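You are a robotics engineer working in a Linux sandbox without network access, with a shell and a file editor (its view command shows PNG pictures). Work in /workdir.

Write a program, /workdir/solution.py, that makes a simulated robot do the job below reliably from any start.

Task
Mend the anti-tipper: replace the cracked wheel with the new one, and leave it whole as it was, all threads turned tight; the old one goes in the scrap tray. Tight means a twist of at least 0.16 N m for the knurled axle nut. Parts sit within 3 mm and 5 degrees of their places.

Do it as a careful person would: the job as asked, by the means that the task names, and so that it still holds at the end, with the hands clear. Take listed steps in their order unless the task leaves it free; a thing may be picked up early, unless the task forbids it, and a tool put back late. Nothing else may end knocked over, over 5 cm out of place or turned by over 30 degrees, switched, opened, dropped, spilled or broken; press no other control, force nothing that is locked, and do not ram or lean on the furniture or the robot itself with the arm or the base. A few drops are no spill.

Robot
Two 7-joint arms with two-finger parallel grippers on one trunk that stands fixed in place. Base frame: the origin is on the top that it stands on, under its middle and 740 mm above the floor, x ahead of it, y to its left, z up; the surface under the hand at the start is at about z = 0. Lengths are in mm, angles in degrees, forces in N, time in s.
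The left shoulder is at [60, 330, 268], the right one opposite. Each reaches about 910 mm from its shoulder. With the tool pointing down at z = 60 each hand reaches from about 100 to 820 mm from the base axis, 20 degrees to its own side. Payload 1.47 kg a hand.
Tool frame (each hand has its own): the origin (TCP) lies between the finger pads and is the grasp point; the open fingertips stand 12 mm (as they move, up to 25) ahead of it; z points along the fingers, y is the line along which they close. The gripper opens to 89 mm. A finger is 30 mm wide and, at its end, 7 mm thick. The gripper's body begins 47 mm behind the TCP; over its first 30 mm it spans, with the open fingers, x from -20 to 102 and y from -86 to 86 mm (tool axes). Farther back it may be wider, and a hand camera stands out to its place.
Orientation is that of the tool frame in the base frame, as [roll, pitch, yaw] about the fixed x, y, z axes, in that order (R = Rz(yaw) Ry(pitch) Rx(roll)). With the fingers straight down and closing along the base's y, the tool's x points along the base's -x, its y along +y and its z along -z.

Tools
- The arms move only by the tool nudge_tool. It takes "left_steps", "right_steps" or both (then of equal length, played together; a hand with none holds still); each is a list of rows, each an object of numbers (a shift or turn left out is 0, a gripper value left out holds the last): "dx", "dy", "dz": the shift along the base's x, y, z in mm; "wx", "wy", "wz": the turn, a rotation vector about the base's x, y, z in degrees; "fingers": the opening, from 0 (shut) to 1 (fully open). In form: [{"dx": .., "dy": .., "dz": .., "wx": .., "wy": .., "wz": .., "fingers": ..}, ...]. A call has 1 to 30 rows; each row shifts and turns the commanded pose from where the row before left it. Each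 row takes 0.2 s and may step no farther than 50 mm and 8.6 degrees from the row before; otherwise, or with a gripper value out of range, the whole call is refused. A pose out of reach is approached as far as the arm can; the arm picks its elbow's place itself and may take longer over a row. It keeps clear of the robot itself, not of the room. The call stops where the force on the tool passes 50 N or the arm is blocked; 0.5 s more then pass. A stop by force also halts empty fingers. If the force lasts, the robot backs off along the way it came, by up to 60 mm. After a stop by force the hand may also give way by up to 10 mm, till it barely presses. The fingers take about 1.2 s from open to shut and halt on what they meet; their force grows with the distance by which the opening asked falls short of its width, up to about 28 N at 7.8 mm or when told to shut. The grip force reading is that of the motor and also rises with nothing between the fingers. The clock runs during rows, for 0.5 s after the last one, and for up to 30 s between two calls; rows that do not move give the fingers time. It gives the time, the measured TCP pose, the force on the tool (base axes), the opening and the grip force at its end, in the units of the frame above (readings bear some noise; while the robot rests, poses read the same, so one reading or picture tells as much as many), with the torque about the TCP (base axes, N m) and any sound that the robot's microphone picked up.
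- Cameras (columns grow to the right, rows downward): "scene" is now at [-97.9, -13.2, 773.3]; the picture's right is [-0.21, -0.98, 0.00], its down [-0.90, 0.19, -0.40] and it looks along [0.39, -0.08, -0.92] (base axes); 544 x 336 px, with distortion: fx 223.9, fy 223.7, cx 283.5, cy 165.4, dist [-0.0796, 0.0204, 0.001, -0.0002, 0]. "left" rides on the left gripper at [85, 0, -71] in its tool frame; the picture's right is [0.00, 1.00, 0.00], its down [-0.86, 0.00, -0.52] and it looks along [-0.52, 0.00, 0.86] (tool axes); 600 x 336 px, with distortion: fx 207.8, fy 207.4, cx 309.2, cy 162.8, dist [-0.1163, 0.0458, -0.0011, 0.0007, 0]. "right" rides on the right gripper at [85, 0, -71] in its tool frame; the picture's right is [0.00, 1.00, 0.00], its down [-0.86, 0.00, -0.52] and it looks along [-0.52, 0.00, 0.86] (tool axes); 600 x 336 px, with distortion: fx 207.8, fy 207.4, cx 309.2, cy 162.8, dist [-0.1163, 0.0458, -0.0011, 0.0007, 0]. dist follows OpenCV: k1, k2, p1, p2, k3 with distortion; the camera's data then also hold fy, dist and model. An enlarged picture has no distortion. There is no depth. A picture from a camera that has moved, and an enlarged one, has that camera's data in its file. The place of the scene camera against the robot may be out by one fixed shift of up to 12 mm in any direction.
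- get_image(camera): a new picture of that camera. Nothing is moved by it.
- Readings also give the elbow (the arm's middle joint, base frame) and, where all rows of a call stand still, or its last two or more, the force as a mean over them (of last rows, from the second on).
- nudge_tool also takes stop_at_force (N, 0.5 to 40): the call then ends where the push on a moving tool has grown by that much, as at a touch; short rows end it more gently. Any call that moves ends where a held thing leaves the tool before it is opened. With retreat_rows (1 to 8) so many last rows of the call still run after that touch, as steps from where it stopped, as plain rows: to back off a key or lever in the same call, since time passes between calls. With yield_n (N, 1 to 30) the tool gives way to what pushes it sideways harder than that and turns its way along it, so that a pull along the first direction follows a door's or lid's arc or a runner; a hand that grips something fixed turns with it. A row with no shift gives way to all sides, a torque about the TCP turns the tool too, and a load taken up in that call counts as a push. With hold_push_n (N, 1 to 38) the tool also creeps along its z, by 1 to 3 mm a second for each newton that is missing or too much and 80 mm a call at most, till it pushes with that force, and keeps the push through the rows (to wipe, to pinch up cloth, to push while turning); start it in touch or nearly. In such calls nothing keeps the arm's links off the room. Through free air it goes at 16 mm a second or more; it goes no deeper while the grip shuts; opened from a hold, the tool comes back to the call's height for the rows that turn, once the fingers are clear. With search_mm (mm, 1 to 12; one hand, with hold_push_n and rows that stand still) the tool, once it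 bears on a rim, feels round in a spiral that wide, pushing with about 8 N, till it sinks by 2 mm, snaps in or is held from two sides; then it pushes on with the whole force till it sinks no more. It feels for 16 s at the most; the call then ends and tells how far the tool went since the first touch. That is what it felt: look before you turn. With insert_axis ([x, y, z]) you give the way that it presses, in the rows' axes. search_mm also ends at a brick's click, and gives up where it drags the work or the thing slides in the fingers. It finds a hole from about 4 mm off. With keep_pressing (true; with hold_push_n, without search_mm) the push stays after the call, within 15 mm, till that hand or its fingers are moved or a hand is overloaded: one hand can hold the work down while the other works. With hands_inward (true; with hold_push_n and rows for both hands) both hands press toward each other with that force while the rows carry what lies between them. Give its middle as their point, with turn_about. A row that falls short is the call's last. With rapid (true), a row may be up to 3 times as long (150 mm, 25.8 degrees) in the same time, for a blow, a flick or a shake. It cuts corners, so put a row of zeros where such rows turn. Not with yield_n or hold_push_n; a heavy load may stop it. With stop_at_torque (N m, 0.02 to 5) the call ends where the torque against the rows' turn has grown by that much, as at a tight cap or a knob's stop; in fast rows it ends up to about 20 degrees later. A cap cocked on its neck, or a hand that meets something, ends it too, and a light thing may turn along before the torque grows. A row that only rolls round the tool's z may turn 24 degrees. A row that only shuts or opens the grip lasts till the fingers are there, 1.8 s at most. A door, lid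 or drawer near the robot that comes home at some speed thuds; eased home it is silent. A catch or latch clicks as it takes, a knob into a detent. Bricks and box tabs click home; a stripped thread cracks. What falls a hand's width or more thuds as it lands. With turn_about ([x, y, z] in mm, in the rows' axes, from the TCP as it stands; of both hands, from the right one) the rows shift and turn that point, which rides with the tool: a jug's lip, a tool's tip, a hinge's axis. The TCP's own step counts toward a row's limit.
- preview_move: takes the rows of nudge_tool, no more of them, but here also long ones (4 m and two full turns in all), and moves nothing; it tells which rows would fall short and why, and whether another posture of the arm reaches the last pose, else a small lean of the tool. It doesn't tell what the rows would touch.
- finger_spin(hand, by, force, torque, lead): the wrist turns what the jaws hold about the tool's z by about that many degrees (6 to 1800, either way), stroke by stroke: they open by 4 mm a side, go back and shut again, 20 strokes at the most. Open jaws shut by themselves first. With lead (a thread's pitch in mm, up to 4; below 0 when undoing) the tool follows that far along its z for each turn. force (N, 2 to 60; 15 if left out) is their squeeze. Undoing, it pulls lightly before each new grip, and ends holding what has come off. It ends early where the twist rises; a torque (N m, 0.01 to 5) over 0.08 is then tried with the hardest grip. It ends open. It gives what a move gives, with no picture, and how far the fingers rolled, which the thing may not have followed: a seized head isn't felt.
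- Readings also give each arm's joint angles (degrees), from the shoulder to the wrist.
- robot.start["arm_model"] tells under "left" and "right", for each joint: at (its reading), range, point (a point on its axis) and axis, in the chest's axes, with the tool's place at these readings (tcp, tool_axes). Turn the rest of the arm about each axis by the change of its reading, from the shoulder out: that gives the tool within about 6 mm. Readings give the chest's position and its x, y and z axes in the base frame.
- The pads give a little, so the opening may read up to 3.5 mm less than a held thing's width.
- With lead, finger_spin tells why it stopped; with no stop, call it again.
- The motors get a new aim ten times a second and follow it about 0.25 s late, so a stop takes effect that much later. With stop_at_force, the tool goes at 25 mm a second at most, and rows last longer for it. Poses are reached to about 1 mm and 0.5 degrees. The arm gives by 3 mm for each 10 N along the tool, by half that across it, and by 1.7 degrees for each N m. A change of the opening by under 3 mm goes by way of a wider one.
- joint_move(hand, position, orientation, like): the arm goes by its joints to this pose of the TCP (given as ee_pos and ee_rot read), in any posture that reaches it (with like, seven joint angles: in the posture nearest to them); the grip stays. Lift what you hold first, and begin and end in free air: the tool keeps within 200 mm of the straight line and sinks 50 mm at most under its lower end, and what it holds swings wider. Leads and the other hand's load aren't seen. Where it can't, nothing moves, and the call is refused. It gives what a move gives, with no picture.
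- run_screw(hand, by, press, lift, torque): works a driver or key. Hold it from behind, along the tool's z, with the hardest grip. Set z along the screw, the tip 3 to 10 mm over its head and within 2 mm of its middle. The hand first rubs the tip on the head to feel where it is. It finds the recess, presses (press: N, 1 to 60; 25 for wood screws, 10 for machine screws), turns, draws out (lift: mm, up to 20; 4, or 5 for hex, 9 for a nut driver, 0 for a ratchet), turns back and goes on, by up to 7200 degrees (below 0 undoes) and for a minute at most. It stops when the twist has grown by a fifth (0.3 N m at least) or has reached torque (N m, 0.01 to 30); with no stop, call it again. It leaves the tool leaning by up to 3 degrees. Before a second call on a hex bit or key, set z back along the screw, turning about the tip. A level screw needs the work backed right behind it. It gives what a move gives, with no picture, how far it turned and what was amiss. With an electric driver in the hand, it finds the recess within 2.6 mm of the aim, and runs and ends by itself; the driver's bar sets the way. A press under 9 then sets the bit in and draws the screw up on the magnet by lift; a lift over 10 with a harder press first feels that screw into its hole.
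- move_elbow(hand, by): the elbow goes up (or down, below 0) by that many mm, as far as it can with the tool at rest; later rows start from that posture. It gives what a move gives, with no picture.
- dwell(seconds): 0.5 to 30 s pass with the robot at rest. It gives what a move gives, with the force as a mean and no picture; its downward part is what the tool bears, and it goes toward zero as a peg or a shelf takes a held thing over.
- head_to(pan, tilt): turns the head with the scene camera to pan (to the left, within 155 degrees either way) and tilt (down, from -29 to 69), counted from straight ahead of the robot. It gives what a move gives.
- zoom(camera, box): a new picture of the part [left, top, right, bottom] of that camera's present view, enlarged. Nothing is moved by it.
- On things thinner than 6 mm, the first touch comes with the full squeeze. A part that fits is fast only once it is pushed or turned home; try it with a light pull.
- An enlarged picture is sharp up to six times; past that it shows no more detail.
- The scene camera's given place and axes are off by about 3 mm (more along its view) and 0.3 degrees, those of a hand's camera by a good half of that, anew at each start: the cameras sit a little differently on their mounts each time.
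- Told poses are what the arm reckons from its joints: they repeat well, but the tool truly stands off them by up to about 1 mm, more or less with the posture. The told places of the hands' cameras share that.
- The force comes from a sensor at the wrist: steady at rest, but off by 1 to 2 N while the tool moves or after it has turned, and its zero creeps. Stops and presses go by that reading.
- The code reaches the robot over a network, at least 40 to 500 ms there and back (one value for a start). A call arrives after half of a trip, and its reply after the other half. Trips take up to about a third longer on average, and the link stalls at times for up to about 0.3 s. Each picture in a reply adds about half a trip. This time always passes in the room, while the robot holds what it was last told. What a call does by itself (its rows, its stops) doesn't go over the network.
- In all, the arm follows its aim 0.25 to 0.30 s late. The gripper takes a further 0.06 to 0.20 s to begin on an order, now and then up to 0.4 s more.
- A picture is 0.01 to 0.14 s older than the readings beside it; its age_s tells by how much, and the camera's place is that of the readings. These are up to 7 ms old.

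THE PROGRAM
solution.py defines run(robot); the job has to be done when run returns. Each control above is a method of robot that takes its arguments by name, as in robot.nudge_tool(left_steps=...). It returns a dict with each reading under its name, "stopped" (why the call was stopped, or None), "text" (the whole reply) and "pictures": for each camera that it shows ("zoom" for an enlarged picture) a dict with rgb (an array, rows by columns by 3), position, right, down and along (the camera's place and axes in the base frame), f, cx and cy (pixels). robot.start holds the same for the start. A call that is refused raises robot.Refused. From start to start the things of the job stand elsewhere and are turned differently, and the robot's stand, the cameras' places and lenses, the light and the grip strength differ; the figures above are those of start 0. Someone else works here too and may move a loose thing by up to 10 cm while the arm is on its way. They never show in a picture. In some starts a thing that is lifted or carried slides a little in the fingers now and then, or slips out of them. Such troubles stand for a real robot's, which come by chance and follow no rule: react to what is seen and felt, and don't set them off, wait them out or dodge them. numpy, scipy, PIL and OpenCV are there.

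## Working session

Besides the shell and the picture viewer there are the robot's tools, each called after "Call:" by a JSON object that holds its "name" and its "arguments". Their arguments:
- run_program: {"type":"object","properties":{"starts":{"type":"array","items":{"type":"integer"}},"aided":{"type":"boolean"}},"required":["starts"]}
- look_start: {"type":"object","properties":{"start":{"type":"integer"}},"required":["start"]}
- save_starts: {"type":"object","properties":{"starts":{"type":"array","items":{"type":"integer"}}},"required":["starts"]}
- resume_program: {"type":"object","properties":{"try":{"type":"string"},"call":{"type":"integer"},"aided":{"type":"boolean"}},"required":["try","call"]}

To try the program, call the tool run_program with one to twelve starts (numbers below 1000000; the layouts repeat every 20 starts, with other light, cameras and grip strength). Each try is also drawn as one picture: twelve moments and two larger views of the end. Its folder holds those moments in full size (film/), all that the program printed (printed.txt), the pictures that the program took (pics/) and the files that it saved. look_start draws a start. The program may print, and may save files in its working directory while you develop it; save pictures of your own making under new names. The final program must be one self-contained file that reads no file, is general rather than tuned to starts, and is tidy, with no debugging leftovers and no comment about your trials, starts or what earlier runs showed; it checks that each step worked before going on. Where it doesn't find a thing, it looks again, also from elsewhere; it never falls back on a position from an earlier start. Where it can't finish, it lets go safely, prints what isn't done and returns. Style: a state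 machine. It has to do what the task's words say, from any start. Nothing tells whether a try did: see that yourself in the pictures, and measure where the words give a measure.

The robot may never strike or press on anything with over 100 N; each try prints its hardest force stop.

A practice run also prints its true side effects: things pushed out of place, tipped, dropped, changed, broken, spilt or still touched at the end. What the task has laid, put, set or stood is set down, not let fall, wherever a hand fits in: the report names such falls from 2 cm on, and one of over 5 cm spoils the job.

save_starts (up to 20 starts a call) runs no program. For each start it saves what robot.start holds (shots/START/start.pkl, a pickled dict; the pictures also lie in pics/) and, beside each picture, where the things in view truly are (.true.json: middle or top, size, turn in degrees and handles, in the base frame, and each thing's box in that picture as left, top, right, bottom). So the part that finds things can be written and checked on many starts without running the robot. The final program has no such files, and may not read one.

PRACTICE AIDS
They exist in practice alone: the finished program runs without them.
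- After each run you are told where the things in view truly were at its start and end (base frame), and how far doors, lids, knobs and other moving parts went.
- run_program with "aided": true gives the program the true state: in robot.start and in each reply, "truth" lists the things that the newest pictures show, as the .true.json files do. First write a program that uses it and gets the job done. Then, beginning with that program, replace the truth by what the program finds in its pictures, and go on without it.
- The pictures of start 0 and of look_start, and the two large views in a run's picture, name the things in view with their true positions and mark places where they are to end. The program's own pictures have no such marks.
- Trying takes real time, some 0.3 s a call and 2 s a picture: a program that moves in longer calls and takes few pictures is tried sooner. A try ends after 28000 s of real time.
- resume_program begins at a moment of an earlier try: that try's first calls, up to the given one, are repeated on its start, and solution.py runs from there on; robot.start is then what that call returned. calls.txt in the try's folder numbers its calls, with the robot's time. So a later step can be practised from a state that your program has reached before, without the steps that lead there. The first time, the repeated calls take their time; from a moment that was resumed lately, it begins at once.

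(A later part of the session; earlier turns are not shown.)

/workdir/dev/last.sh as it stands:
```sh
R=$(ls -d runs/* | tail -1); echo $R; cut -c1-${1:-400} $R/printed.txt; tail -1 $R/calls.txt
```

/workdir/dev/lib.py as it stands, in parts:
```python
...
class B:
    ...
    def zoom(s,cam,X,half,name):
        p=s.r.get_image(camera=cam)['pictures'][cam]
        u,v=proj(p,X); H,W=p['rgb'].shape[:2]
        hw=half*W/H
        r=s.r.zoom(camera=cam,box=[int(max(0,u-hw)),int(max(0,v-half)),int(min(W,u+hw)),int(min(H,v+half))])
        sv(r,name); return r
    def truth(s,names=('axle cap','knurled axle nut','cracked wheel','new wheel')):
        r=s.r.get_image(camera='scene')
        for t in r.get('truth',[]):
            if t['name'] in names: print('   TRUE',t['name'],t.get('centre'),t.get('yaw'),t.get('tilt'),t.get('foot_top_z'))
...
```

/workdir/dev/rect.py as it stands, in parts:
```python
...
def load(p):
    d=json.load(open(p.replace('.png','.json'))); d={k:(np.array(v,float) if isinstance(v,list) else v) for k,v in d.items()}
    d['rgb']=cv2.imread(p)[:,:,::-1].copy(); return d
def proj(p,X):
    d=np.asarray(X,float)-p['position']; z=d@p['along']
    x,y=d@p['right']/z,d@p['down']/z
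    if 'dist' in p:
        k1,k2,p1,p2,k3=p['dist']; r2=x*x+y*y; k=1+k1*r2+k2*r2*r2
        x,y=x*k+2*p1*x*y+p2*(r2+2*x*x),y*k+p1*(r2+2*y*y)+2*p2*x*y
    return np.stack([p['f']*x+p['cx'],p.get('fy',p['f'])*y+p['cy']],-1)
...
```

Call:
{"name": "resume_program", "arguments": {"try": "runs/008_start0", "call": 122, "aided": true}}

```text
start 0: the program ran to its end; ended at 615 s after 61 calls; force stops 0; side effects: none; picture: runs/017_start0/film.png
truly, at the start (base frame, mm): new wheel middle [271.0, -8.0, 11.0], turned 129.0 degrees; knurled axle nut middle [250.0, -100.0, 74.0], turned -90.0 degrees; axle cap middle [250.0, -100.0, 89.0], turned -90.0 degrees; cracked wheel middle [250.0, -100.0, 55.0], turned -90.0 degrees; scrap tray top [233.0, 183.0, 4.0], turned -69.0 degrees; wheel leaflet middle [518.0, -142.0, 133.0], turned -82.0 degrees; angle bracket middle [435.0, 220.0, 30.0], turned -65.0 degrees; safety goggles middle [540.0, 230.0, 37.0], turned -96.0 degrees; masking tape middle [540.0, -440.0, 13.0], turned -90.0 degrees; scrap tray middle [233.0, 183.0, 15.0], turned -69.0 degrees; marker pen middle [435.0, -490.0, 9.0], turned -82.0 degrees; tape measure middle [670.0, -430.0, 33.0], turned -70.0 degrees; sanding block middle [430.0, 370.0, 15.0], turned -78.0 degrees; box of wood screws middle [665.0, 220.0, 26.0], turned -85.0 degrees
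truly, at the end (base frame, mm): new wheel middle [250.0, -100.0, 55.0], turned 130.0 degrees; knurled axle nut middle [250.0, -100.0, 74.0], turned -86.0 degrees; axle cap middle [250.0, -100.0, 89.0], turned -88.0 degrees; cracked wheel middle [232.0, 182.0, 15.0], turned -179.0 degrees; scrap tray top [233.0, 183.0, 4.0], turned -69.0 degrees; wheel leaflet middle [518.0, -142.0, 133.0], turned -82.0 degrees; scrap tray middle [233.0, 183.0, 15.0], turned -69.0 degrees; sanding block middle [430.0, 370.0, 15.0], turned -78.0 degrees; angle bracket middle [435.0, 220.0, 30.0], turned -65.0 degrees; glue bottle middle [530.0, 400.0, 88.0], turned -80.0 degrees; safety goggles middle [540.0, 230.0, 37.0], turned -96.0 degrees
 -100.0, 91.0] -90.0 1 [83.0, 99.0]
 press 586.0 [249.9, -100.4, 109.3] [179.4, -0.3, -179.8] F [-0.5, 0.4, 0.5] 17.9 ['heard: snap', 'stopped in row 9 (right hand): the force on the tool changed by as much as was asked; the commanded pose now l']
   TRUE axle cap [250.0, -100.0, 89.0] -90.0 0 [82.0, 97.0]
 up 588.8 [250.4, -101.0, 124.0] [179.3, -0.3, -179.8] F [0.1, -0.1, -0.2] 17.9 ['heard: pop']
over (2.5, -1) 589.8 [252.4, -101.3, 123.8] [179.9, 0.1, -179.8] F [-0.1, 0.2, 0.0] 17.9 []
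 touch 591.5 [252.3, -101.2, 118.2] [179.9, 0.1, -179.8] F [-0.3, 0.0, 1.0] 17.9 ['stopped in row 5 (right hand): the force on the tool changed by as much as was asked; the commanded pose now l']
 in 596.1 [250.4, -100.5, 109.3] [179.5, 0.4, -179.9] F [-0.8, 0.5, 0.4] 17.9 ['the right tool went since the first touch: [-2.5, 0.3, -8.7]', 'heard: snap', 'stopped in row 10 (right hand): it sank and bears again, or is held from two sides; the commanded pose is now ']
   TRUE axle cap [251.0, -100.0, 89.0] -89.0 4 [81.0, 98.0]
 press 599.0 [250.1, -100.5, 109.3] [179.5, 0.4, -179.8] F [-1.0, -0.9, 1.1] 17.9 ['stopped in row 8 (right hand): the force on the tool changed by as much as was asked; the commanded pose now l']
   TRUE axle cap [250.0, -100.0, 89.0] -88.0 3 [81.0, 98.0]
 up 601.8 [250.3, -100.5, 124.2] [179.5, 0.3, -179.8] F [0.4, 0.1, -0.1] 17.9 ['heard: pop']
over (-3, 2) 602.8 [247.2, -97.4, 123.5] [-179.9, 0.2, -179.8] F [-0.1, -0.1, -0.1] 17.9 []
 touch 604.5 [247.4, -97.8, 118.4] [-179.9, 0.2, -179.8] F [0.0, 0.2, 0.9] 17.9 ['stopped in row 5 (right hand): the force on the tool changed by as much as was asked; the commanded pose now l']
 in 609.1 [249.9, -100.2, 109.2] [179.8, 0.7, 179.9] F [0.0, -0.2, 0.0] 17.9 ['the right tool went since the first touch: [1.9, -3.2, -8.6]', 'heard: snap', 'stopped in row 10 (right hand): it sank and bears again, or is held from two sides; the commanded pose is now ']
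   TRUE axle cap [250.0, -100.0, 89.0] -88.0 2 [81.0, 98.0]
 press 611.9 [249.7, -100.3, 109.1] [179.9, 0.7, 179.9] F [-0.9, -0.3, 0.6] 17.7 ['stopped in row 8 (right hand): the force on the tool changed by as much as was asked; the commanded pose now l']
   TRUE axle cap [250.0, -100.0, 89.0] -88.0 1 [82.0, 97.0]
   TRUE new wheel [250.0, -100.0, 55.0] 130.0 0 [44.0, 66.0]
   TRUE knurled axle nut [250.0, -100.0, 74.0] -86.0 0 [67.0, 81.0]
   TRUE axle cap [250.0, -100.0, 89.0] -88.0 0 [82.0, 97.0]
   TRUE cracked wheel [232.0, 182.0, 15.0] -179.0 0 [4.0, 26.0]
```

```bash
cd /workdir && sh dev/last.sh 330 | head -36
```

```text
runs/017_start0
start 337.1 [249.8, -99.6, 125.6] [-179.8, 0.0, -179.9] F [0.4, 0.1, -0.3] 57.7 []
over (1.5, 0) 338.1 [251.8, -100.4, 121.2] [-179.8, 0.0, -179.9] F [0.2, -0.1, 0.0] 57.7 []
 touch 340.5 [251.8, -100.0, 106.2] [-179.8, 0.0, -179.9] F [-0.1, 0.4, -0.6] 57.7 []
 in 349.5 [250.1, -100.3, 68.6] [-179.2, 0.0, 179.7] F [0.3, 0.2, 0.3] 57.7 ['the right tool went since the first touch: [-1.5, -0.3, -21.8]', 'stopped in row 10 (right hand): it sank and bears again, or is held from two sides; the commanded pose is now ']
   TRUE new wheel [250.0, -100.0, 55.0] 129.0 0 [44.0, 66.0]
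 up 352.3 [250.7, -100.4, 123.8] [-179.3, 0.0, 179.7] F [0.2, 0.1, -0.9] 57.7 []
over (-2.5, 2) 353.3 [246.7, -97.3, 122.0] [-179.8, 0.1, -179.8] F [0.3, 0.1, -0.5] 57.7 []
 touch 355.2 [247.0, -97.7, 115.0] [-179.9, 0.1, -179.8] F [0.0, -0.2, 0.4] 57.7 ['stopped in row 5 (right hand): the force on the tool changed by as much as was asked; the commanded pose now l']
 in 364.4 [250.1, -100.4, 68.4] [-179.5, 0.2, 179.7] F [-0.1, 0.8, 0.0] 57.7 ['the right tool went since the first touch: [3.2, -2.7, -46.4]', 'stopped in row 10 (right hand): it sank and bears again, or is held from two sides; the commanded pose is now ']
   TRUE new wheel [250.0, -100.0, 55.0] 129.0 1 [44.0, 66.0]
 up 367.2 [249.7, -100.5, 123.8] [-179.6, 0.3, 179.7] F [-0.1, -0.3, -0.5] 57.7 []
over (3.5, -1) 368.2 [254.3, -100.8, 122.3] [179.9, 0.3, 179.7] F [-0.1, -0.3, -0.8] 57.7 []
 touch 370.1 [254.3, -100.4, 114.9] [179.9, 0.4, 179.7] F [0.2, -0.1, 0.4] 57.7 ['stopped in row 6 (right hand): the force on the tool changed by as much as was asked; the commanded pose now l']
 in 379.9 [250.1, -100.2, 68.4] [-179.5, -0.4, -179.8] F [0.1, -0.8, 1.0] 57.7 ['the right tool went since the first touch: [-4.2, 0.3, -46.4]', 'stopped in row 10 (right hand): it sank and bears again, or is held from two sides; the commanded pose is now ']
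   TRUE new wheel [250.0, -100.0, 55.0] 130.0 1 [44.0, 66.0]
   TRUE new wheel [250.0, -100.0, 55.0] 130.0 0 [44.0, 66.0]
 touch 393.8 [250.5, -100.0, 109.0] [-180.0, -0.1, -179.8] F [0.0, -0.1, -0.3] 26.8 []
 in 402.6 [250.4, -100.3, 101.3] [180.0, 0.1, 179.7] F [0.0, 0.6, 1.0] 26.8 ['the right tool went since the first touch: [0.0, -0.1, -0.2]', 'stopped in row 10 (right hand): it sank and bears again, or is held from two sides; the commanded pose is now ']
spin 471.5 [250.3, -100.1, 96.9] [-179.9, -0.1, -130.6] F [0.2, -0.9, 0.4] 41.1 ['fingers rolled: 1210.0', 'strokes: 7']
   TRUE knurled axle nut [250.0, -100.0, 77.0] 140.0 0 [70.0, 84.0]
spin 536.0 [250.3, -100.3, 93.2] [179.7, -1.0, -151.2] F [0.2, -0.7, 0.5] 41.1 ['fingers rolled: 920.0', 'strokes: 6']
   TRUE knurled axle nut [250.0, -100.0, 74.0] -60.0 0 [67.0, 81.0]
spin 558.9 [249.7, -100.3, 92.4] [180.0, 0.6, 4.2] F [0.1, -2.0, 0.5] 41.1 ['fingers rolled: 20.0', 'strokes: 2', 'stopped: the twist at the wrist rose to the torque asked for']
   TRUE knurled axle nut [250.0, -100.0, 74.0] -86.0 0 [67.0, 81.0]
cap 570.8 [179.6, -170.3, 28.0] [-179.9, -0.1, -180.0] F [0.1, 0.0, 0.3] 17.9 []
over (0, 0) 574.7 [249.8, -99.8, 124.2] [179.7, 0.0, -180.0] F [0.1, -0.1, 0.6] 17.9 []
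 touch 577.2 [249.7, -99.9, 110.8] [179.7, 0.0, -180.0] F [-0.1, 0.1, 0.7] 17.9 ['stopped in row 9 (right hand): the force on the tool changed by as much as was asked; the commanded pose now l']
 in 582.9 [250.2, -100.8, 110.9] [179.3, -0.3, -179.8] F [-0.9, 0.9, 0.8] 17.9 ['the right tool went since the first touch: [0.4, -1.0, 0.2]', 'stopped in row 10 (right hand): it sank and bears again, or is held from two sides; the commanded pose is now ']
   TRUE axle cap [251.0, -100.0, 91.0] -90.0 1 [83.0, 99.0]
 press 586.0 [249.9, -100.4, 109.3] [179.4, -0.3, -179.8] F [-0.5, 0.4, 0.5] 17.9 ['heard: snap', 'stopped in row 9 (right hand): the force on the tool changed by as much as was asked; the commanded pose now l']
   TRUE axle cap [250.0, -100.0, 89.0] -90.0 0 [82.0, 97.0]
 up 588.8 [250.4, -101.0, 124.0] [179.3, -0.3, -179.8] F [0.1, -0.1, -0.2] 17.9 ['heard: pop']
over (2.5, -1) 589.8 [252.4, -101.3, 123.8] [179.9, 0.1, -179.8] F [-0.1, 0.2, 0.0] 17.9 []
 touch 591.5 [252.3, -101.2, 118.2] [179.9, 0.1, -179.8] F [-0.3, 0.0, 1.0] 17.9 ['stopped in row 5 (right hand): the force on the tool changed by as much as was asked; the commanded pose now l']
 in 596.1 [250.4, -100.5, 109.3] [179.5, 0.4, -179.9] F [-0.8, 0.5, 0.4] 17.9 ['the right tool went since the first touch: [-2.5, 0.3, -8.7]', 'heard: snap', 'stopped in row 10 (right hand): it sank and bears again, or is held from two sides; the commanded pose is now ']
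```

```bash
cd /workdir && python3 - <<'E'
import sys,glob,json; sys.path.insert(0,'dev')
from rect import *
np.set_printoptions(precision=2,suppress=True,linewidth=200)
def table(rgb):
    f=cv2.GaussianBlur(rgb.astype(np.float32),(0,0),1.5).reshape(-1,3)+2
    m=(f[:,1]>1.06*f[:,0])&(f[:,1]>1.06*f[:,2])
    c=np.median(np.log(f[m][:,[0,2]]/f[m][:,1:2]),0)
    return c,np.median(f[m][:,1]),m.mean()
def ring(p,c,z,r0,r1):
    a=np.linspace(0,6.28,40)[:,None]; r=np.linspace(r0,r1,5)[None]
    X=np.stack([c[0]+r*np.cos(a),c[1]+r*np.sin(a),z+0*a*r],-1); uv=proj(p,X).astype(np.float32)
    v=cv2.remap(p['rgb'].astype(np.float32),uv[...,0],uv[...,1],1).reshape(-1,3)+2
    return np.r_[np.median(np.log(v[:,[0,2]]/v[:,1:2]),0),np.median(v[:,1])]
for s in range(20):
    print(s,*[ '%s %d %.2f |'%table(cv2.imread(f'shots/{s}/pics/000_{c}.png')[:,:,::-1]) for c in('scene','left','right')])
for s in range(1,11):
    f=sorted(glob.glob(f'runs/013_start{s}/pics/*zoom.png'))
    T={t['name']:t for t in json.load(open(f'runs/013_start{s}/truth.json'))} if isinstance(json.load(open(f'runs/013_start{s}/truth.json')),list) else json.load(open(f'runs/013_start{s}/truth.json'))
    p=load(f[3]); c,L,_=table(p['rgb']); ax=T['cracked wheel']['centre']
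    def n(v): return np.r_[v[:2]-c,v[2]/L]
    print(s,c,int(L),'brown',n(ring(p,ax,65,21,25)),'nut',n(ring(p,ax,81,11,12)),'cap',n(ring(p,ax,97,0,5)))
E
```

```text
0 [-0.19 -0.18] 120 0.18 | [-0.17 -0.21] 115 0.33 | [-0.18 -0.24] 96 0.37 |
1 [-0.18 -0.19] 100 0.22 | [-0.15 -0.2 ] 119 0.35 | [-0.14 -0.22] 109 0.30 |
2 [-0.12 -0.22] 107 0.19 | [-0.15 -0.21] 99 0.30 | [-0.17 -0.2 ] 101 0.34 |
3 [-0.19 -0.18] 125 0.19 | [-0.18 -0.18] 100 0.24 | [-0.17 -0.2 ] 111 0.27 |
4 [-0.19 -0.18] 108 0.23 | [-0.14 -0.22] 89 0.24 | [-0.16 -0.19] 82 0.27 |
5 [-0.18 -0.14] 127 0.22 | [-0.18 -0.17] 104 0.26 | [-0.18 -0.2 ] 79 0.18 |
6 [-0.15 -0.22] 132 0.23 | [-0.13 -0.23] 112 0.26 | [-0.14 -0.23] 124 0.28 |
7 [-0.15 -0.2 ] 120 0.31 | [-0.15 -0.17] 100 0.19 | [-0.11 -0.19] 104 0.22 |
8 [-0.13 -0.19] 126 0.26 | [-0.15 -0.19] 123 0.36 | [-0.17 -0.18] 106 0.39 |
9 [-0.14 -0.19] 132 0.30 | [-0.11 -0.27] 125 0.34 | [-0.15 -0.22] 108 0.37 |
10 [-0.23 -0.13] 106 0.23 | [-0.19 -0.15] 103 0.13 | [-0.19 -0.13] 113 0.22 |
11 [-0.13 -0.22] 135 0.21 | [-0.16 -0.21] 83 0.28 | [-0.13 -0.21] 106 0.24 |
12 [-0.17 -0.23] 114 0.25 | [-0.12 -0.24] 117 0.30 | [-0.11 -0.27] 104 0.28 |
13 [-0.19 -0.15] 123 0.20 | [-0.22 -0.15] 111 0.27 | [-0.22 -0.14] 122 0.24 |
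14 [-0.18 -0.19] 154 0.27 | [-0.18 -0.19] 132 0.21 | [-0.16 -0.19] 116 0.21 |
15 [-0.13 -0.29] 123 0.28 | [-0.09 -0.32] 56 0.06 | [-0.2  -0.23] 100 0.24 |
16 [-0.08 -0.28] 137 0.24 | [-0.07 -0.13] 66 0.00 | [-0.08 -0.28] 80 0.15 |
17 [-0.08 -0.24] 131 0.17 | [-0.12 -0.24] 89 0.33 | [-0.07 -0.28] 96 0.22 |
18 [-0.14 -0.21] 109 0.29 | [-0.13 -0.19] 114 0.29 | [-0.17 -0.19] 114 0.32 |
19 [-0.18 -0.22] 104 0.24 | [-0.14 -0.23] 118 0.29 | [-0.19 -0.23] 103 0.27 |
1 [-0.14 -0.22] 105 brown [ 0.37 -0.06  0.43] nut [0.31 0.12 0.54] cap [1.4  0.07 0.33]
2 [-0.17 -0.2 ] 98 brown [ 0.37 -0.05  0.44] nut [0.33 0.14 0.57] cap [1.38 0.05 0.34]
3 [-0.17 -0.2 ] 115 brown [ 0.36 -0.05  0.42] nut [0.31 0.12 0.56] cap [1.39 0.05 0.31]
4 [-0.14 -0.21] 98 brown [ 0.38 -0.09  0.34] nut [0.37 0.08 0.45] cap [1.46 0.02 0.27]
5 [-0.18 -0.17] 112 brown [ 0.36 -0.05  0.41] nut [0.24 0.14 0.63] cap [1.32 0.08 0.32]
6 [-0.14 -0.23] 123 brown [ 0.36 -0.05  0.42] nut [0.3  0.12 0.55] cap [1.41 0.06 0.29]
7 [-0.11 -0.19] 93 brown [ 0.36 -0.07  0.47] nut [0.32 0.11 0.53] cap [1.37 0.05 0.35]
8 [-0.17 -0.18] 102 brown [ 0.35 -0.05  0.42] nut [0.32 0.11 0.58] cap [1.4  0.04 0.3 ]
9 [-0.1  -0.27] 117 brown [ 0.36 -0.07  0.42] nut [0.24 0.13 0.69] cap [1.33 0.04 0.33]
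10 [-0.19 -0.13] 121 brown [ 0.36 -0.05  0.44] nut [0.29 0.13 0.59] cap [1.32 0.09 0.32]
```

```bash
cd /workdir && grep -v "^   row" runs/012_start0/printed.txt | cut -c1-110 | awk 'NR%2==1' | head -34; echo; cut -c1-200 runs/011_start0/printed.txt | head -24; python3 - <<'E'
import pickle,numpy as np
s=pickle.load(open('shots/0/start.pkl','rb'))
print([k for k in s]); m=s['arm_model']
for h in m: print(h,np.round(m[h]['point'],0).tolist(),np.round(np.array(m[h]['axis'])[6]@np.array(m[h]['tool_axes'])[2],2),m[h]['range'])
print({k:(v if k!='rgb' else v.shape) for k,v in s['pictures']['left'].items()})
E
```

```text
right [76, -117, 24] 0 {'stopped': None, 'text': 'every row is in reach', 'every row is in reach': ''}
right [76, -117, 24] -170 {'stopped': None, 'text': 'every row is in reach', 'every row is in reach': ''}
left [76, -117, 24] 90 {'stopped': None, 'text': 'every row is in reach', 'every row is in reach': ''}
right [103, -30, 24] 0 {'stopped': None, 'text': "right hand would fall short: row 3 (row 3: the arm would mee
right [103, -30, 24] -170 {'stopped': None, 'text': 'every row is in reach', 'every row is in reach': ''}
left [103, -30, 24] 90 {'stopped': None, 'text': "left hand would fall short: row 3 (row 3: the arm would meet
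right [119, 0, 24] 0 {'stopped': None, 'text': "right hand would fall short: row 3 (row 3: the arm would meet 
right [119, 0, 24] -170 {'stopped': None, 'text': 'every row is in reach', 'every row is in reach': ''}
left [119, 0, 24] 90 {'stopped': None, 'text': 'every row is in reach', 'every row is in reach': ''}
right [79, 227, 24] 0 {'stopped': None, 'text': 'right hand would fall short: row 3 (row 3: the arm would meet
right [79, 227, 24] -170 {'stopped': None, 'text': 'right hand would fall short: row 3 (row 3: the arm would m
left [79, 227, 24] 90 {'stopped': None, 'text': "left hand would fall short: row 3 (row 3: the arm would meet 
right [150, 0, 68] 0 {'stopped': None, 'text': 'every row is in reach', 'every row is in reach': ''}
right [150, 0, 68] -170 {'stopped': None, 'text': 'every row is in reach', 'every row is in reach': ''}
left [150, 0, 68] 90 {'stopped': None, 'text': 'every row is in reach', 'every row is in reach': ''}
 t 14.1 pos [299.7, -99.8, 250.0] rot [-179.9, 0.1, 90.0] F [0.0, -1.3, 0.4] T [0.17, 0.04, 0.09] op 88.9 gf 0
[[-6.93889390e-17 -1.00000000e+00 -1.66533454e-16]
 [ 8.57167301e-01  0.00000000e+00 -5.15038075e-01]]
[-15.4, -47.9, 27.7, 133.6, 20.0, 91.0, -85.3]

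open yaw 140.3 Tz [0.03, 0.04, 0.04] F [-0.23, -0.73, 0.12] z [250.  -99.5  94.2] j7 -75.9 None []
shut yaw 140.3 Tz [0.03, 0.03, 0.03] F [-1.48, -2.58, 0.1] z [249.8 -99.8  94.2] j7 -75.9 None []
   row 0.5 -0.14 None []
undo yaw 140.7 Tz [-0.11, -0.05, -0.02] F [0.05, -0.5, 0.23] z [249.8 -99.7  94.2] j7 -76.4 None []
   row 0.5 -0.05 None []
undo yaw 141.2 Tz [-0.03, -0.01, 0.02] F [0.39, -0.78, 0.23] z [249.9 -99.8  94.2] j7 -77.0 None []
   row 0.5 -0.04 None []
undo yaw 141.7 Tz [-0.04, -0.02, 0.06] F [0.16, -1.86, 0.37] z [249.7 -99.8  94.2] j7 -77.0 None []
   row 0.5 -0.06 None []
undo yaw 142.0 Tz [-0.08, -0.06, -0.04] F [-0.81, -3.84, 1.44] z [249.7 -99.7  94.2] j7 -77.2 None []
   row 0.5 -0.09 None []
undo yaw 142.5 Tz [-0.07, -0.02, 0.02] F [-0.74, -1.59, 0.07] z [249.6 -99.8  94.2] j7 -77.5 None []
   row 0.5 -0.03 None []
undo yaw 143.0 Tz [-0.03, -0.02, 0.04] F [-0.48, -1.65, 0.05] z [249.7 -99.9  94.2] j7 -78.4 None []
   row 0.5 0.01 None []
undo yaw 143.6 Tz [0.03, 0.06, 0.08] F [-1.03, -4.33, 0.91] z [249.6 -99.7  94.1] j7 -78.7 None []
   row 0.5 -0.06 None []
undo yaw 144.1 Tz [-0.06, -0.05, -0.01] F [-0.88, -1.24, 0.05] z [249.5 -99.7  94.1] j7 -79.0 None []
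   row 3 -0.01 None []
undo yaw 147.2 Tz [-0.01, 0.0, 0.02] F [-0.75, -4.01, 1.43] z [ 250.1 -100.1   94.1] j7 -80.9 None []
   row 3 -0.2 None []
undo yaw 149.7 Tz [-0.18, -0.16, -0.13] F [-2.35, -3.24, 1.12] z [ 249.8 -100.    94.1] j7 -83.4 None []
   row 3 -0.26 None []
undo yaw 152.9 Tz [-0.23, -0.23, -0.17] F [-2.0, -3.32, 1.34] z [249.6 -99.8  94. ] j7 -86.2 None []
['stopped', 'text', 'time', 'left_ee_pos', 'left_ee_rot', 'left_ft_force', 'left_wrist_torque', 'left_opening', 'left_gripper_force', 'left_joint angles', 'left_elbow', 'right_ee_pos', 'right_ee_rot', 'right_ft_force', 'right_wrist_torque', 'right_opening', 'right_gripper_force', 'right_joint angles', 'right_elbow', 'chest position', 'chest axes', 'head pan, tilt', 'pictures', 'arm_model']
left [[60.0, 330.0, 0.0], [60.0, 330.0, 0.0], [24.0, 359.0, 289.0], [64.0, 326.0, 298.0], [331.0, 98.0, 292.0], [331.0, 98.0, 292.0], [388.0, 49.0, 195.0]] -1.0 [[-175.0, 175.0], [-116.0, 118.0], [-175.0, 175.0], [-3.0, 181.0], [-175.0, 175.0], [-95.0, 178.0], [-175.0, 175.0]]
right [[60.0, -330.0, 0.0], [60.0, -330.0, 0.0], [2.0, -516.0, 219.0], [45.0, -500.0, 244.0], [332.0, -299.0, 265.0], [332.0, -299.0, 265.0], [390.0, -250.0, 168.0]] 1.0 [[-175.0, 175.0], [-116.0, 118.0], [-175.0, 175.0], [-3.0, 181.0], [-175.0, 175.0], [-95.0, 178.0], [-175.0, 175.0]]
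{'position': array([303.4,  47.8, 384. ]), 'right': array([-4.7e-03,  1.0e+00, -5.0e-04]), 'down': array([0.8576, 0.0044, 0.5144]), 'along': array([ 0.5144,  0.0019, -0.8576]), 'f': 207.8, 'cx': 309.2, 'cy': 162.8, 'fy': 207.4, 'dist': array([-0.1163,  0.0458, -0.0011,  0.0007,  0.    ]), 'model': 'radial', 'age_s': 0.127, 'rgb': (336, 600, 3)}
```

```bash
cd /workdir && grep -v "^   row" runs/011_start0/printed.txt | cut -c1-75 | sed -n '14,56p'
```

```text
undo yaw 155.7 Tz [-0.2, -0.2, -0.18] F [-1.73, -4.03, 1.18] z [249.6 -99.8
undo yaw 158.6 Tz [-0.24, -0.23, -0.2] F [-1.27, -3.51, 1.04] z [249.6 -99.
undo yaw 161.7 Tz [-0.2, -0.19, -0.2] F [-1.15, -3.19, 0.89] z [249.6 -99.9
undo yaw 164.5 Tz [-0.2, -0.21, -0.21] F [-1.14, -3.46, 1.07] z [249.6 -99.
undo yaw 167.8 Tz [-0.18, -0.16, -0.16] F [-1.11, -3.52, 0.91] z [249.6 -99
   TRUE knurled axle nut [250.0, -100.0, 74.0] -74.0 0 [67.0, 81.0]
tighten yaw 166.4 Tz [0.17, 0.14, 0.16] F [-0.35, -3.83, 0.67] z [ 249.7 -1
tighten yaw 164.5 Tz [0.19, 0.14, 0.15] F [-0.33, -4.09, 0.73] z [ 249.8 -1
tighten yaw 162.6 Tz [0.18, 0.18, 0.21] F [-0.6, -4.4, 0.81] z [ 249.7 -100
tighten yaw 160.4 Tz [0.24, 0.21, 0.2] F [-0.31, -4.92, 0.94] z [ 249.8 -10
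tighten yaw 158.7 Tz [0.26, 0.26, 0.24] F [-0.51, -4.55, 0.9] z [ 249.8 -10
tighten yaw 156.6 Tz [0.23, 0.22, 0.18] F [-0.72, -4.08, 1.17] z [ 249.9 -1
tighten yaw 154.6 Tz [0.23, 0.23, 0.23] F [-0.37, -4.28, 1.14] z [250.  -99
tighten yaw 152.7 Tz [0.26, 0.25, 0.25] F [-0.71, -4.27, 1.04] z [250.  -99
tighten yaw 150.6 Tz [0.24, 0.26, 0.18] F [-0.44, -4.3, 1.19] z [ 250.  -10
tighten yaw 148.6 Tz [0.29, 0.2, 0.21] F [-0.42, -4.34, 1.11] z [249.9 -99.
tighten yaw 146.9 Tz [0.38, 0.33, 0.29] F [-0.59, -4.23, 1.0] z [249.9 -99.
tighten yaw 145.0 Tz [0.38, 0.38, 0.32] F [-1.57, -4.57, 1.06] z [249.7 -99
tighten yaw 142.6 Tz [0.36, 0.29, 0.27] F [0.13, -0.4, -0.17] z [249.7 -99.
tighten yaw 140.6 Tz [0.31, 0.26, 0.21] F [0.18, -0.35, -0.25] z [249.6 -99
tighten yaw 138.4 Tz [0.28, 0.21, 0.17] F [0.15, -2.27, -0.01] z [249.7 -99
tighten yaw 136.6 Tz [0.27, 0.24, 0.23] F [-1.01, -3.94, 1.11] z [249.5 -99
tighten yaw 134.5 Tz [0.23, 0.19, 0.17] F [0.79, -0.83, 0.01] z [249.9 -99.
tighten yaw 132.3 Tz [0.23, 0.2, 0.15] F [-0.76, -1.43, -0.13] z [249.8 -99
tighten yaw 130.4 Tz [0.19, 0.15, 0.1] F [-0.97, -1.52, -0.07] z [249.7 -99
tighten yaw 128.2 Tz [0.14, 0.1, 0.05] F [-0.41, -1.65, -0.2] z [249.7 -99.
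tighten yaw 126.2 Tz [0.16, 0.13, 0.09] F [-0.76, -0.85, 0.01] z [249.7 -99
tighten yaw 124.0 Tz [0.07, 0.03, 0.01] F [0.68, -1.22, -0.09] z [249.8 -99
tighten yaw 122.5 Tz [0.18, 0.16, 0.14] F [-0.56, -0.1, -0.22] z [249.7 -99
tighten yaw 120.6 Tz [0.27, 0.25, 0.2] F [-0.33, -1.31, -0.03] z [249.7 -99
tighten yaw 118.6 Tz [0.34, 0.32, 0.2] F [0.63, -2.25, -0.09] z [249.9 -99.
tighten yaw 116.9 Tz [0.45, 0.4, 0.42] F [0.36, -0.91, -0.17] z [249.8 -99.
tighten yaw 114.7 Tz [0.39, 0.34, 0.33] F [-3.02, -0.73, 0.63] z [249.7 -99
tighten yaw 112.6 Tz [0.34, 0.32, 0.27] F [0.63, -1.31, -0.05] z [249.9 -99
tighten yaw 110.6 Tz [0.37, 0.31, 0.23] F [-0.8, -1.82, -0.05] z [249.8 -99
tighten yaw 108.5 Tz [0.27, 0.23, 0.2] F [-0.75, -1.9, -0.21] z [249.8 -98.
   TRUE knurled axle nut [250.0, -100.0, 74.0] -90.0 0 [67.0, 81.0]
open yaw 108.1 Tz [0.07, 0.07, 0.07] F [-0.36, -1.53, -0.23] z [249.8 -99.2
   TRUE knurled axle nut [250.0, -100.0, 74.0] -90.0 0 [67.0, 81.0]
```

```bash
mkdir -p /workdir/src && cd /workdir && cat > src/a_parts.py <<'E'
"""Replace the cracked wheel of the anti-tipper with the new one.

A state machine takes off the cap, the knurled nut and the cracked wheel, lays the wheel in the
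scrap tray, and puts on the new wheel, the nut and the cap. Things are found roughly with the
scene camera and then closely with a hand's camera. Each state checks its own result, and is
tried again from a fresh look when something was moved, missed or dropped.

Lengths are in mm and angles in degrees. A pose is [x, y, z, roll, lean, heading]: with the three
angles at zero the fingers point down and the hand's camera is on the +x side of them; heading
turns the hand about the vertical, and lean tips the wrist toward the camera's side.
"""
from dataclasses import dataclass
from enum import Enum, auto

import cv2
import numpy as np
from scipy.spatial.transform import Rotation

UP = np.array([0.0, 0.0, 1.0])


class Setback(Exception):
    """A step did not work out."""


# ---------------------------------------------------------------------------- the parts

@dataclass(frozen=True)
class Part:
    """A round part; its heights are counted from its middle, along its axis."""
    name: str
    outline: tuple      # (radius, height) corners of its profile
    rims: tuple         # (radius, height) of the circles that show on its faces
    rings: tuple        # (inner radius, outer radius, kind of colour) as it shows from above
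    seat: float         # height of its middle above the table when it is on the axle
    depth: float        # how far ahead of the TCP its middle is held
    push: float         # force that sets it on the axle, N

    @property
    def radius(self):
        return max(radius for radius, _ in self.outline)

    @property
    def half(self):
        return max(height for _, height in self.outline)


def both_faces(circles):
    return tuple((radius, side * height) for radius, height in circles for side in (1, -1))


TYRE = both_faces(((28.6, 2.0), (28.3, 5.0), (27.3, 7.6), (25.4, 9.6), (22.5, 10.8), (19.0, 11.0)))
HUB = both_faces(((18.7, 11.0), (9.4, 11.0)))
OLD_WHEEL = Part('cracked wheel', TYRE, HUB, ((20, 26, 'brown'), (14, 17, 'dark'), (31, 35, 'not brown')),
                 seat=55.0, depth=14.0, push=6.0)
NEW_WHEEL = Part('new wheel', TYRE, HUB, ((20, 25, 'pale'), (11, 17, 'dark'), (31, 35, 'not pale')),
                 seat=55.0, depth=14.0, push=6.0)
NUT = Part('axle nut', ((9.0, -7.0), (13.3, -3.0), (13.3, 7.0)),
           ((13.3, 7.0), (4.1, 7.0), (13.3, -3.0), (9.0, -7.0), (4.1, -7.0)),
           ((5, 12, 'grey'), (16, 20, 'table')), seat=74.0, depth=20.0, push=6.0)
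CAP = Part('axle cap', ((9.0, -8.0), (9.0, 5.5), (8.4, 7.2), (7.2, 8.0)), ((9.0, -8.0), (6.0, -8.0)),
           ((0, 8, 'red'), (15, 20, 'not red')), seat=89.5, depth=20.0, push=10.0)

STUD_TOP = 91.0
PITCH = 1.25
TIGHT = 0.16                    # N m
TRAY_HALF = np.array([70.0, 55.0])
TRAY_FLOOR, TRAY_RIM = 4.0, 30.0


E
cat > src/b_vision.py <<'E'
# ---------------------------------------------------------------------------- seeing

def ramp(value, low, high):
    return np.clip((value - low) / (high - low), 0, 1)


def turn_2d(angle):
    cos, sin = np.cos(np.radians(angle)), np.sin(np.radians(angle))
    return np.array([[cos, -sin], [sin, cos]])


def angle_between(a, b):
    return np.degrees(np.arccos(np.clip(np.dot(a, b), -1, 1)))


def square_grid(centre, half, cell):
    """The xy places of the cells of a square, indexed by x and then by y."""
    steps = np.arange(-round(half / cell), round(half / cell) + 1) * cell
    return np.stack(np.meshgrid(steps + centre[0], steps + centre[1], indexing='ij'), -1)


def at_height(xy, z):
    xy = np.asarray(xy, float)[..., :2]
    return np.concatenate([xy, np.full(xy.shape[:-1] + (1,), float(z))], -1)


def colour_planes(picture):
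    """Brightness, red against green and blue against green, as logarithms."""
    logs = np.log(picture['rgb'].astype(np.float32) + 6)
    return np.dstack([logs.mean(2), logs[..., 0] - logs[..., 1], logs[..., 2] - logs[..., 1]])


def table_colour(picture):
    """The colour planes' values on the green table, or None if too little of it shows."""
    planes = cv2.blur(colour_planes(picture), (5, 5)).reshape(-1, 3)
    green = (planes[:, 1] + planes[:, 2] < -0.2) & (np.abs(planes[:, 1] - planes[:, 2]) < 0.4)
    return np.median(planes[green], 0) if green.mean() > 0.03 else None


class View:
    """A picture with its camera. Its colours are counted from those of the table."""

    def __init__(self, picture, table, shift):
        self.position = np.asarray(picture['position'], float) + shift
        self.axes = np.array([picture['right'], picture['down'], picture['along']], float)
        self.focal = np.array([picture['f'], picture.get('fy', picture['f'])])
        self.middle = np.array([picture['cx'], picture['cy']])
        self.distortion = picture.get('dist', np.zeros(5))
        self.size = np.array(picture['rgb'].shape[1::-1])
        self.planes = cv2.GaussianBlur(colour_planes(picture), (0, 0), 0.8) - table

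    def project(self, points):
        local = (np.asarray(points, float) - self.position) @ self.axes.T
        x, y = np.moveaxis(local[..., :2] / np.maximum(local[..., 2:], 1.0), -1, 0)
        k1, k2, p1, p2 = self.distortion[:4]
        square = x * x + y * y
        stretch = 1 + k1 * square + k2 * square ** 2
        bent = [x * stretch + 2 * p1 * x * y + p2 * (square + 2 * x * x),
                y * stretch + 2 * p2 * x * y + p1 * (square + 2 * y * y)]
        return np.stack(bent, -1) * self.focal + self.middle

    def pixels_per_mm(self, point):
        return self.focal[0] / max((point - self.position) @ self.axes[2], 1.0)

    def shows(self, pixels):
        return np.all((pixels >= 1) & (pixels <= self.size - 2), -1)

    def sample(self, pixels):
        pixels = np.clip(pixels, -1, self.size).astype(np.float32)
        return cv2.remap(self.planes, pixels, None, cv2.INTER_LINEAR, borderMode=cv2.BORDER_REPLICATE)

    def kinds(self, grid, z):
        """How much each cell of a level grid at height z looks like each kind of colour, 0 to 1."""
        pixels = self.project(at_height(grid, z))
        shown = self.shows(pixels).astype(np.float32)
        cell = grid[1, 0, 0] - grid[0, 0, 0]
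        planes = self.sample(pixels)
        light = planes[..., 0] - cv2.GaussianBlur(planes[..., 0], (0, 0), 10 / cell)
        red, blue = np.moveaxis(cv2.GaussianBlur(planes[..., 1:], (0, 0), 1 / cell), -1, 0)
        kinds = {'table': 1 - ramp(np.hypot(red, blue), 0.08, 0.14), 'red': ramp(red, 0.55, 0.85),
                 'dark': ramp(-light, 0.0, 0.2)}
        kinds['brown'] = ramp(red - blue, 0.2, 0.32) * (1 - kinds['red'])
        kinds['grey'] = ramp(red, 0.05, 0.12) * ramp(blue, -0.02, 0.05) * (1 - kinds['red'])
        kinds['pale'] = kinds['grey'] * (1 - kinds['brown']) * ramp(light, 0.0, 0.15)
        kinds.update({'not ' + name: 1 - share for name, share in kinds.items()})
        return {name: (share * shown).astype(np.float32) for name, share in kinds.items()}


def spot(view, part, centre, half, height):
    """Places within `half` of `centre` where the part's colours show, best first."""
    grid = square_grid(centre, half + 36, 1.0)
    kinds = view.kinds(grid, height + part.half)
    radius = np.linalg.norm(square_grid((0, 0), 36, 1.0), axis=-1)
    score = 1.0
    for inner, outer, kind in part.rings:
        ring = ((radius >= inner) & (radius <= outer)).astype(np.float32)
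        score = score * cv2.filter2D(kinds[kind], -1, ring / ring.sum())
    peaks = (score > 0.15) & (score >= cv2.dilate(score, np.ones((25, 25))))
    peaks &= np.abs(grid - np.asarray(centre)[:2]).max(-1) <= half
    order = np.argsort(-score[peaks])
    return [(score[peaks][i], at_height(grid[peaks][i], height)) for i in order[:5]]


@dataclass
class Tray:
    centre: np.ndarray
    yaw: float

    def corners(self, margin=0.0):
        signs = np.array([[1, 1], [1, -1], [-1, -1], [-1, 1]])
        return self.centre + (signs * (TRAY_HALF + margin)) @ turn_2d(self.yaw).T

    def holds(self, point, margin):
        return np.all(np.abs((point[:2] - self.centre) @ turn_2d(self.yaw)) <= TRAY_HALF - margin)


def spot_tray(view, centre, half):
    """The red tray within `half` of `centre`, or None."""
    grid = square_grid(centre, half + 100, 2.0)
    low, high = view.kinds(grid, TRAY_FLOOR), view.kinds(grid, TRAY_RIM)
    red = np.minimum(low['red'], high['red'])
    evidence = red - np.maximum(low['table'], high['table'])
    best, tray = 0.35, None
    for yaw in range(0, 180, 3):
        beyond = (np.abs(square_grid((0, 0), 100, 2.0) @ turn_2d(yaw)) - TRAY_HALF).max(-1)
        inside, around = (beyond <= 0).astype(np.float32), ((beyond > 0) & (beyond < 10)).astype(np.float32)
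        score = (cv2.filter2D(evidence, -1, inside, borderType=cv2.BORDER_CONSTANT)
                 - cv2.filter2D(red, -1, around, borderType=cv2.BORDER_CONSTANT)) / inside.sum()
        if score.max() > best:
            best, tray = score.max(), Tray(grid[np.unravel_index(score.argmax(), score.shape)], yaw)
    return tray


@dataclass
class Place:
    """Where a part is: its middle, its axis, and the share of its edges that a picture showed."""
    centre: np.ndarray
    axis: np.ndarray
    match: float = 0.0

    @property
    def tilt(self):
        return angle_between(self.axis, UP)

    def circles(self, circles, count=72):
        """Points on circles round the axis, by circle and then by angle."""
        across = np.linalg.svd(self.axis[None])[2][1:]
        angles = np.linspace(0, 2 * np.pi, count, endpoint=False)
        spokes = np.column_stack([np.cos(angles), np.sin(angles)]) @ across
        return np.array([self.centre + radius * spokes + height * self.axis for radius, height in circles])


def silhouette(view, part, place):
    """The points of a part that make its outline in the view."""
    points = place.circles(part.outline).reshape(-1, 3)
    return points[cv2.convexHull(view.project(points).astype(np.float32), returnPoints=False).ravel()]


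def visible_edges(view, stack, place):
    """Points a millimetre apart on the edges of a stack of parts, with their normals in the view."""
    points, normals = np.empty((0, 3)), np.empty((0, 2))
    for part in stack:
        own = Place(place.centre + (part.seat - stack[0].seat) * place.axis, place.axis)
        hull = silhouette(view, part, own)
        cover = view.project(hull).astype(np.float32)
        clear = [cv2.pointPolygonTest(cover, tuple(pixel), True) < -2 for pixel in view.project(points)]
        points, normals = points[clear], normals[clear]
        facing = (view.position - own.centre) @ own.axis
        for loop in [hull, *own.circles([rim for rim in part.rims if rim[1] * facing > 0])]:
            loop = np.vstack([loop, loop[:1]])
            way = np.r_[0, np.cumsum(np.linalg.norm(np.diff(loop, axis=0), axis=1))]
            loop = np.column_stack([np.interp(np.arange(0, way[-1], 1.0), way, column) for column in loop.T])
            along = view.project(np.roll(loop, -1, 0)) - view.project(np.roll(loop, 1, 0))
            along /= np.linalg.norm(along, axis=1, keepdims=True) + 1e-9
            points, normals = np.vstack([points, loop]), np.vstack([normals, along[:, ::-1] * [1, -1]])
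    shown = view.shows(view.project(points))
    return points[shown], normals[shown]


def nearest_edges(view, points, normals, reach):
    """For each point, the way along its normal to the plainest edge within reach, and that edge's contrast."""
    offsets = np.linspace(-reach, reach, 41)
    scale = view.pixels_per_mm(points.mean(0))
    line = view.project(points)[:, None] + normals[:, None] * offsets[:, None] * scale
    span = normals[:, None] * max(1.0, 0.25 * scale)
    contrast = np.linalg.norm(view.sample(line + span) - view.sample(line - span), axis=-1)
    best = np.argmax(contrast * (1 - 0.7 * (offsets / reach) ** 2), 1)
    return offsets[best], contrast[np.arange(len(best)), best]


def fit(view, stack, guess, slack, frame=np.eye(3)):
    """Move a stack of parts (lowest first) from a guess till its edges lie on those in the view.

    `slack` tells how sure the guess is: mm along, and degrees about, the three axes of `frame`.
    """
    slack = np.r_[slack[:3], np.radians(slack[3:])]
    change, place = np.zeros(6), guess
    for reach in (4, 3, 2.5, 2, 1.5, 1, 1, 0.7, 0.7):
        points, normals = visible_edges(view, stack, place)
        if len(points) < 20:
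            return Place(guess.centre, guess.axis)
        offsets, contrast = nearest_edges(view, points, normals, reach)
        pixels, scale = view.project(points), view.pixels_per_mm(points.mean(0))
        slope = np.column_stack([((view.project(points + unit) - pixels) * normals).sum(1) for unit in np.eye(3)])
        slope = np.hstack([slope @ frame, np.cross(points - place.centre, slope) @ frame]) / scale
        step = np.zeros(6)
        for spread in (reach, reach / 2, reach / 3, reach / 4):
            weight = ramp(contrast, 0.03, 0.25) / (1 + ((offsets - slope @ step) / spread) ** 2) ** 2 / reach ** 2
            step = np.linalg.solve(slope.T @ (weight[:, None] * slope) + np.diag(slack ** -2.0),
                                   slope.T @ (weight * offsets) - change / slack ** 2)
        change += step
        place = Place(guess.centre + frame @ change[:3], Rotation.from_rotvec(frame @ change[3:]).apply(guess.axis))
    offsets, contrast = nearest_edges(view, *visible_edges(view, stack, place), 1.6)
    place.match = float(np.mean((np.abs(offsets) < 0.5) & (contrast > 0.08)))
    return place


E
cat > dev/vt.py <<'E'
import sys,glob,json,time
sys.path.insert(0,'/workdir/dev')
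from rect import load
exec(open('/workdir/src/a_parts.py').read()+open('/workdir/src/b_vision.py').read())
np.set_printoptions(precision=2,suppress=True,linewidth=200)
def prev_wide(f):
    d=f.rsplit('/',1)[0]; L=sorted(glob.glob(d+'/*.png')); i=L.index(f)
    while 'zoom' in L[i]: i-=1
    return L[i]
def mk(f,shift=np.zeros(3)):
    p=load(f); t=table_colour(load(prev_wide(f))); v=View(p,t,shift); v.rgb=p['rgb']; return v
def draw(v,stack,pl,txt='',g=0.7):
    im=np.ascontiguousarray((255*(v.rgb[:,:,::-1]/255.)**g).astype(np.uint8))
    P,N=visible_edges(v,stack,pl)
    if len(P):
        o,c=nearest_edges(v,P,N,1.6)
        for u,oo,cc in zip(v.project(P),o,c): cv2.circle(im,(int(u[0]*16),int(u[1]*16)),10,(0,255,0) if abs(oo)<0.5 and cc>0.08 else (255,0,255),-1,cv2.LINE_AA,4)
    cv2.putText(im,txt,(3,14),0,0.45,(0,255,255),1); return im
def sheet(ims,cols,sc=1,out='/workdir/pics/v.png'):
    ims=[cv2.resize(i,None,fx=sc,fy=sc,interpolation=cv2.INTER_AREA) for i in ims]
    H=max(i.shape[0] for i in ims);W=max(i.shape[1] for i in ims); R=(len(ims)+cols-1)//cols
    M=np.zeros((R*H,cols*W,3),np.uint8)
    for k,i in enumerate(ims): M[k//cols*H:k//cols*H+i.shape[0],k%cols*W:k%cols*W+i.shape[1]]=i
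    cv2.imwrite(out,M)
E
python3 - <<'E'
exec(open('dev/vt.py').read())
ims=[]
for s in range(1,11):
    f=sorted(glob.glob(f'runs/013_start{s}/pics/*zoom.png'))
    T=json.load(open(f'runs/013_start{s}/truth.json')); T={t['name']:t for t in T} if isinstance(T,list) else T
    ax=np.array(T['cracked wheel']['centre']); nw=np.array(T['new wheel']['centre'])
    v=mk(f[1]); t0=time.time()
    a=spot(v,OLD_WHEEL,(200,0),400,55); n=spot(v,NEW_WHEEL,(200,0),400,11); t1=time.time(); tr=spot_tray(v,(200,0),300)
    print(s,'axle',[(round(float(c),2),(p-ax)[:2]) for c,p in a[:2]],'new',[(round(float(c),2),(p-nw)[:2]) for c,p in n[:2]],'tray',tr and (tr.centre-T['scrap tray']['centre'][:2],(tr.yaw-T['scrap tray']['yaw']+90)%180-90),'%.1f %.1f'%(t1-t0,time.time()-t1))
    for k in (3,4):
        v=mk(f[k]); a=spot(v,OLD_WHEEL,ax,25,55); t0=time.time()
        pl=fit(v,[OLD_WHEEL,NUT,CAP],Place(a[0][1] if a else ax,UP),(5,5,3,.3,.3,.3))
        print('     ',[(round(float(c),2),(p-ax)[:2]) for c,p in a[:1]],pl.centre-ax,'%.2f %.2f'%(pl.match,time.time()-t0))
        if s in(1,4,9): ims.append(draw(v,[OLD_WHEEL,NUT,CAP],pl))
sheet(ims,3)
E
```

```text
1 axle [(0.5, array([-3.,  7.]))] new [(0.95, array([1., 7.]))] tray (array([1., 4.]), -1.0) 1.0 1.1
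      [(0.43, array([-1.,  0.]))] [-0.84  1.67  5.32] 0.71 0.11
      [(0.34, array([ 0., -1.]))] [-0.78  1.58  4.38] 0.69 0.08
2 axle [(0.52, array([0., 2.]))] new [(0.96, array([3., 1.]))] tray (array([5., 0.]), -1.0) 0.9 1.2
      [(0.5, array([0., 0.]))] [ 0.42 -0.18  2.24] 0.72 0.10
      [(0.42, array([ 0., -1.]))] [ 0.27 -0.44  0.98] 0.71 0.10
3 axle [(0.49, array([-7., -4.]))] new [(0.95, array([-3., -6.]))] tray (array([-2., -7.]), -1.0) 0.9 1.3
      [(0.45, array([-1.,  0.]))] [-1.13  0.96  4.24] 0.72 0.11
      [(0.35, array([-1., -2.]))] [-1.54  0.78  2.96] 0.70 0.11
4 axle [(0.56, array([ 4., -1.]))] new [(0.96, array([ 7., -3.])), (0.21, array([ 294., -139.]))] tray (array([ 7., -3.]), -1.0) 1.0 1.3
      [(0.44, array([-3.,  0.]))] [-2.7  -2.62  6.9 ] 0.70 0.10
      [(0.4, array([-3., -1.]))] [-2.93 -2.43  5.61] 0.65 0.10Traceback (most recent call last):
  File "<stdin>", line 9, in <module>
KeyError: 'scrap tray'
```

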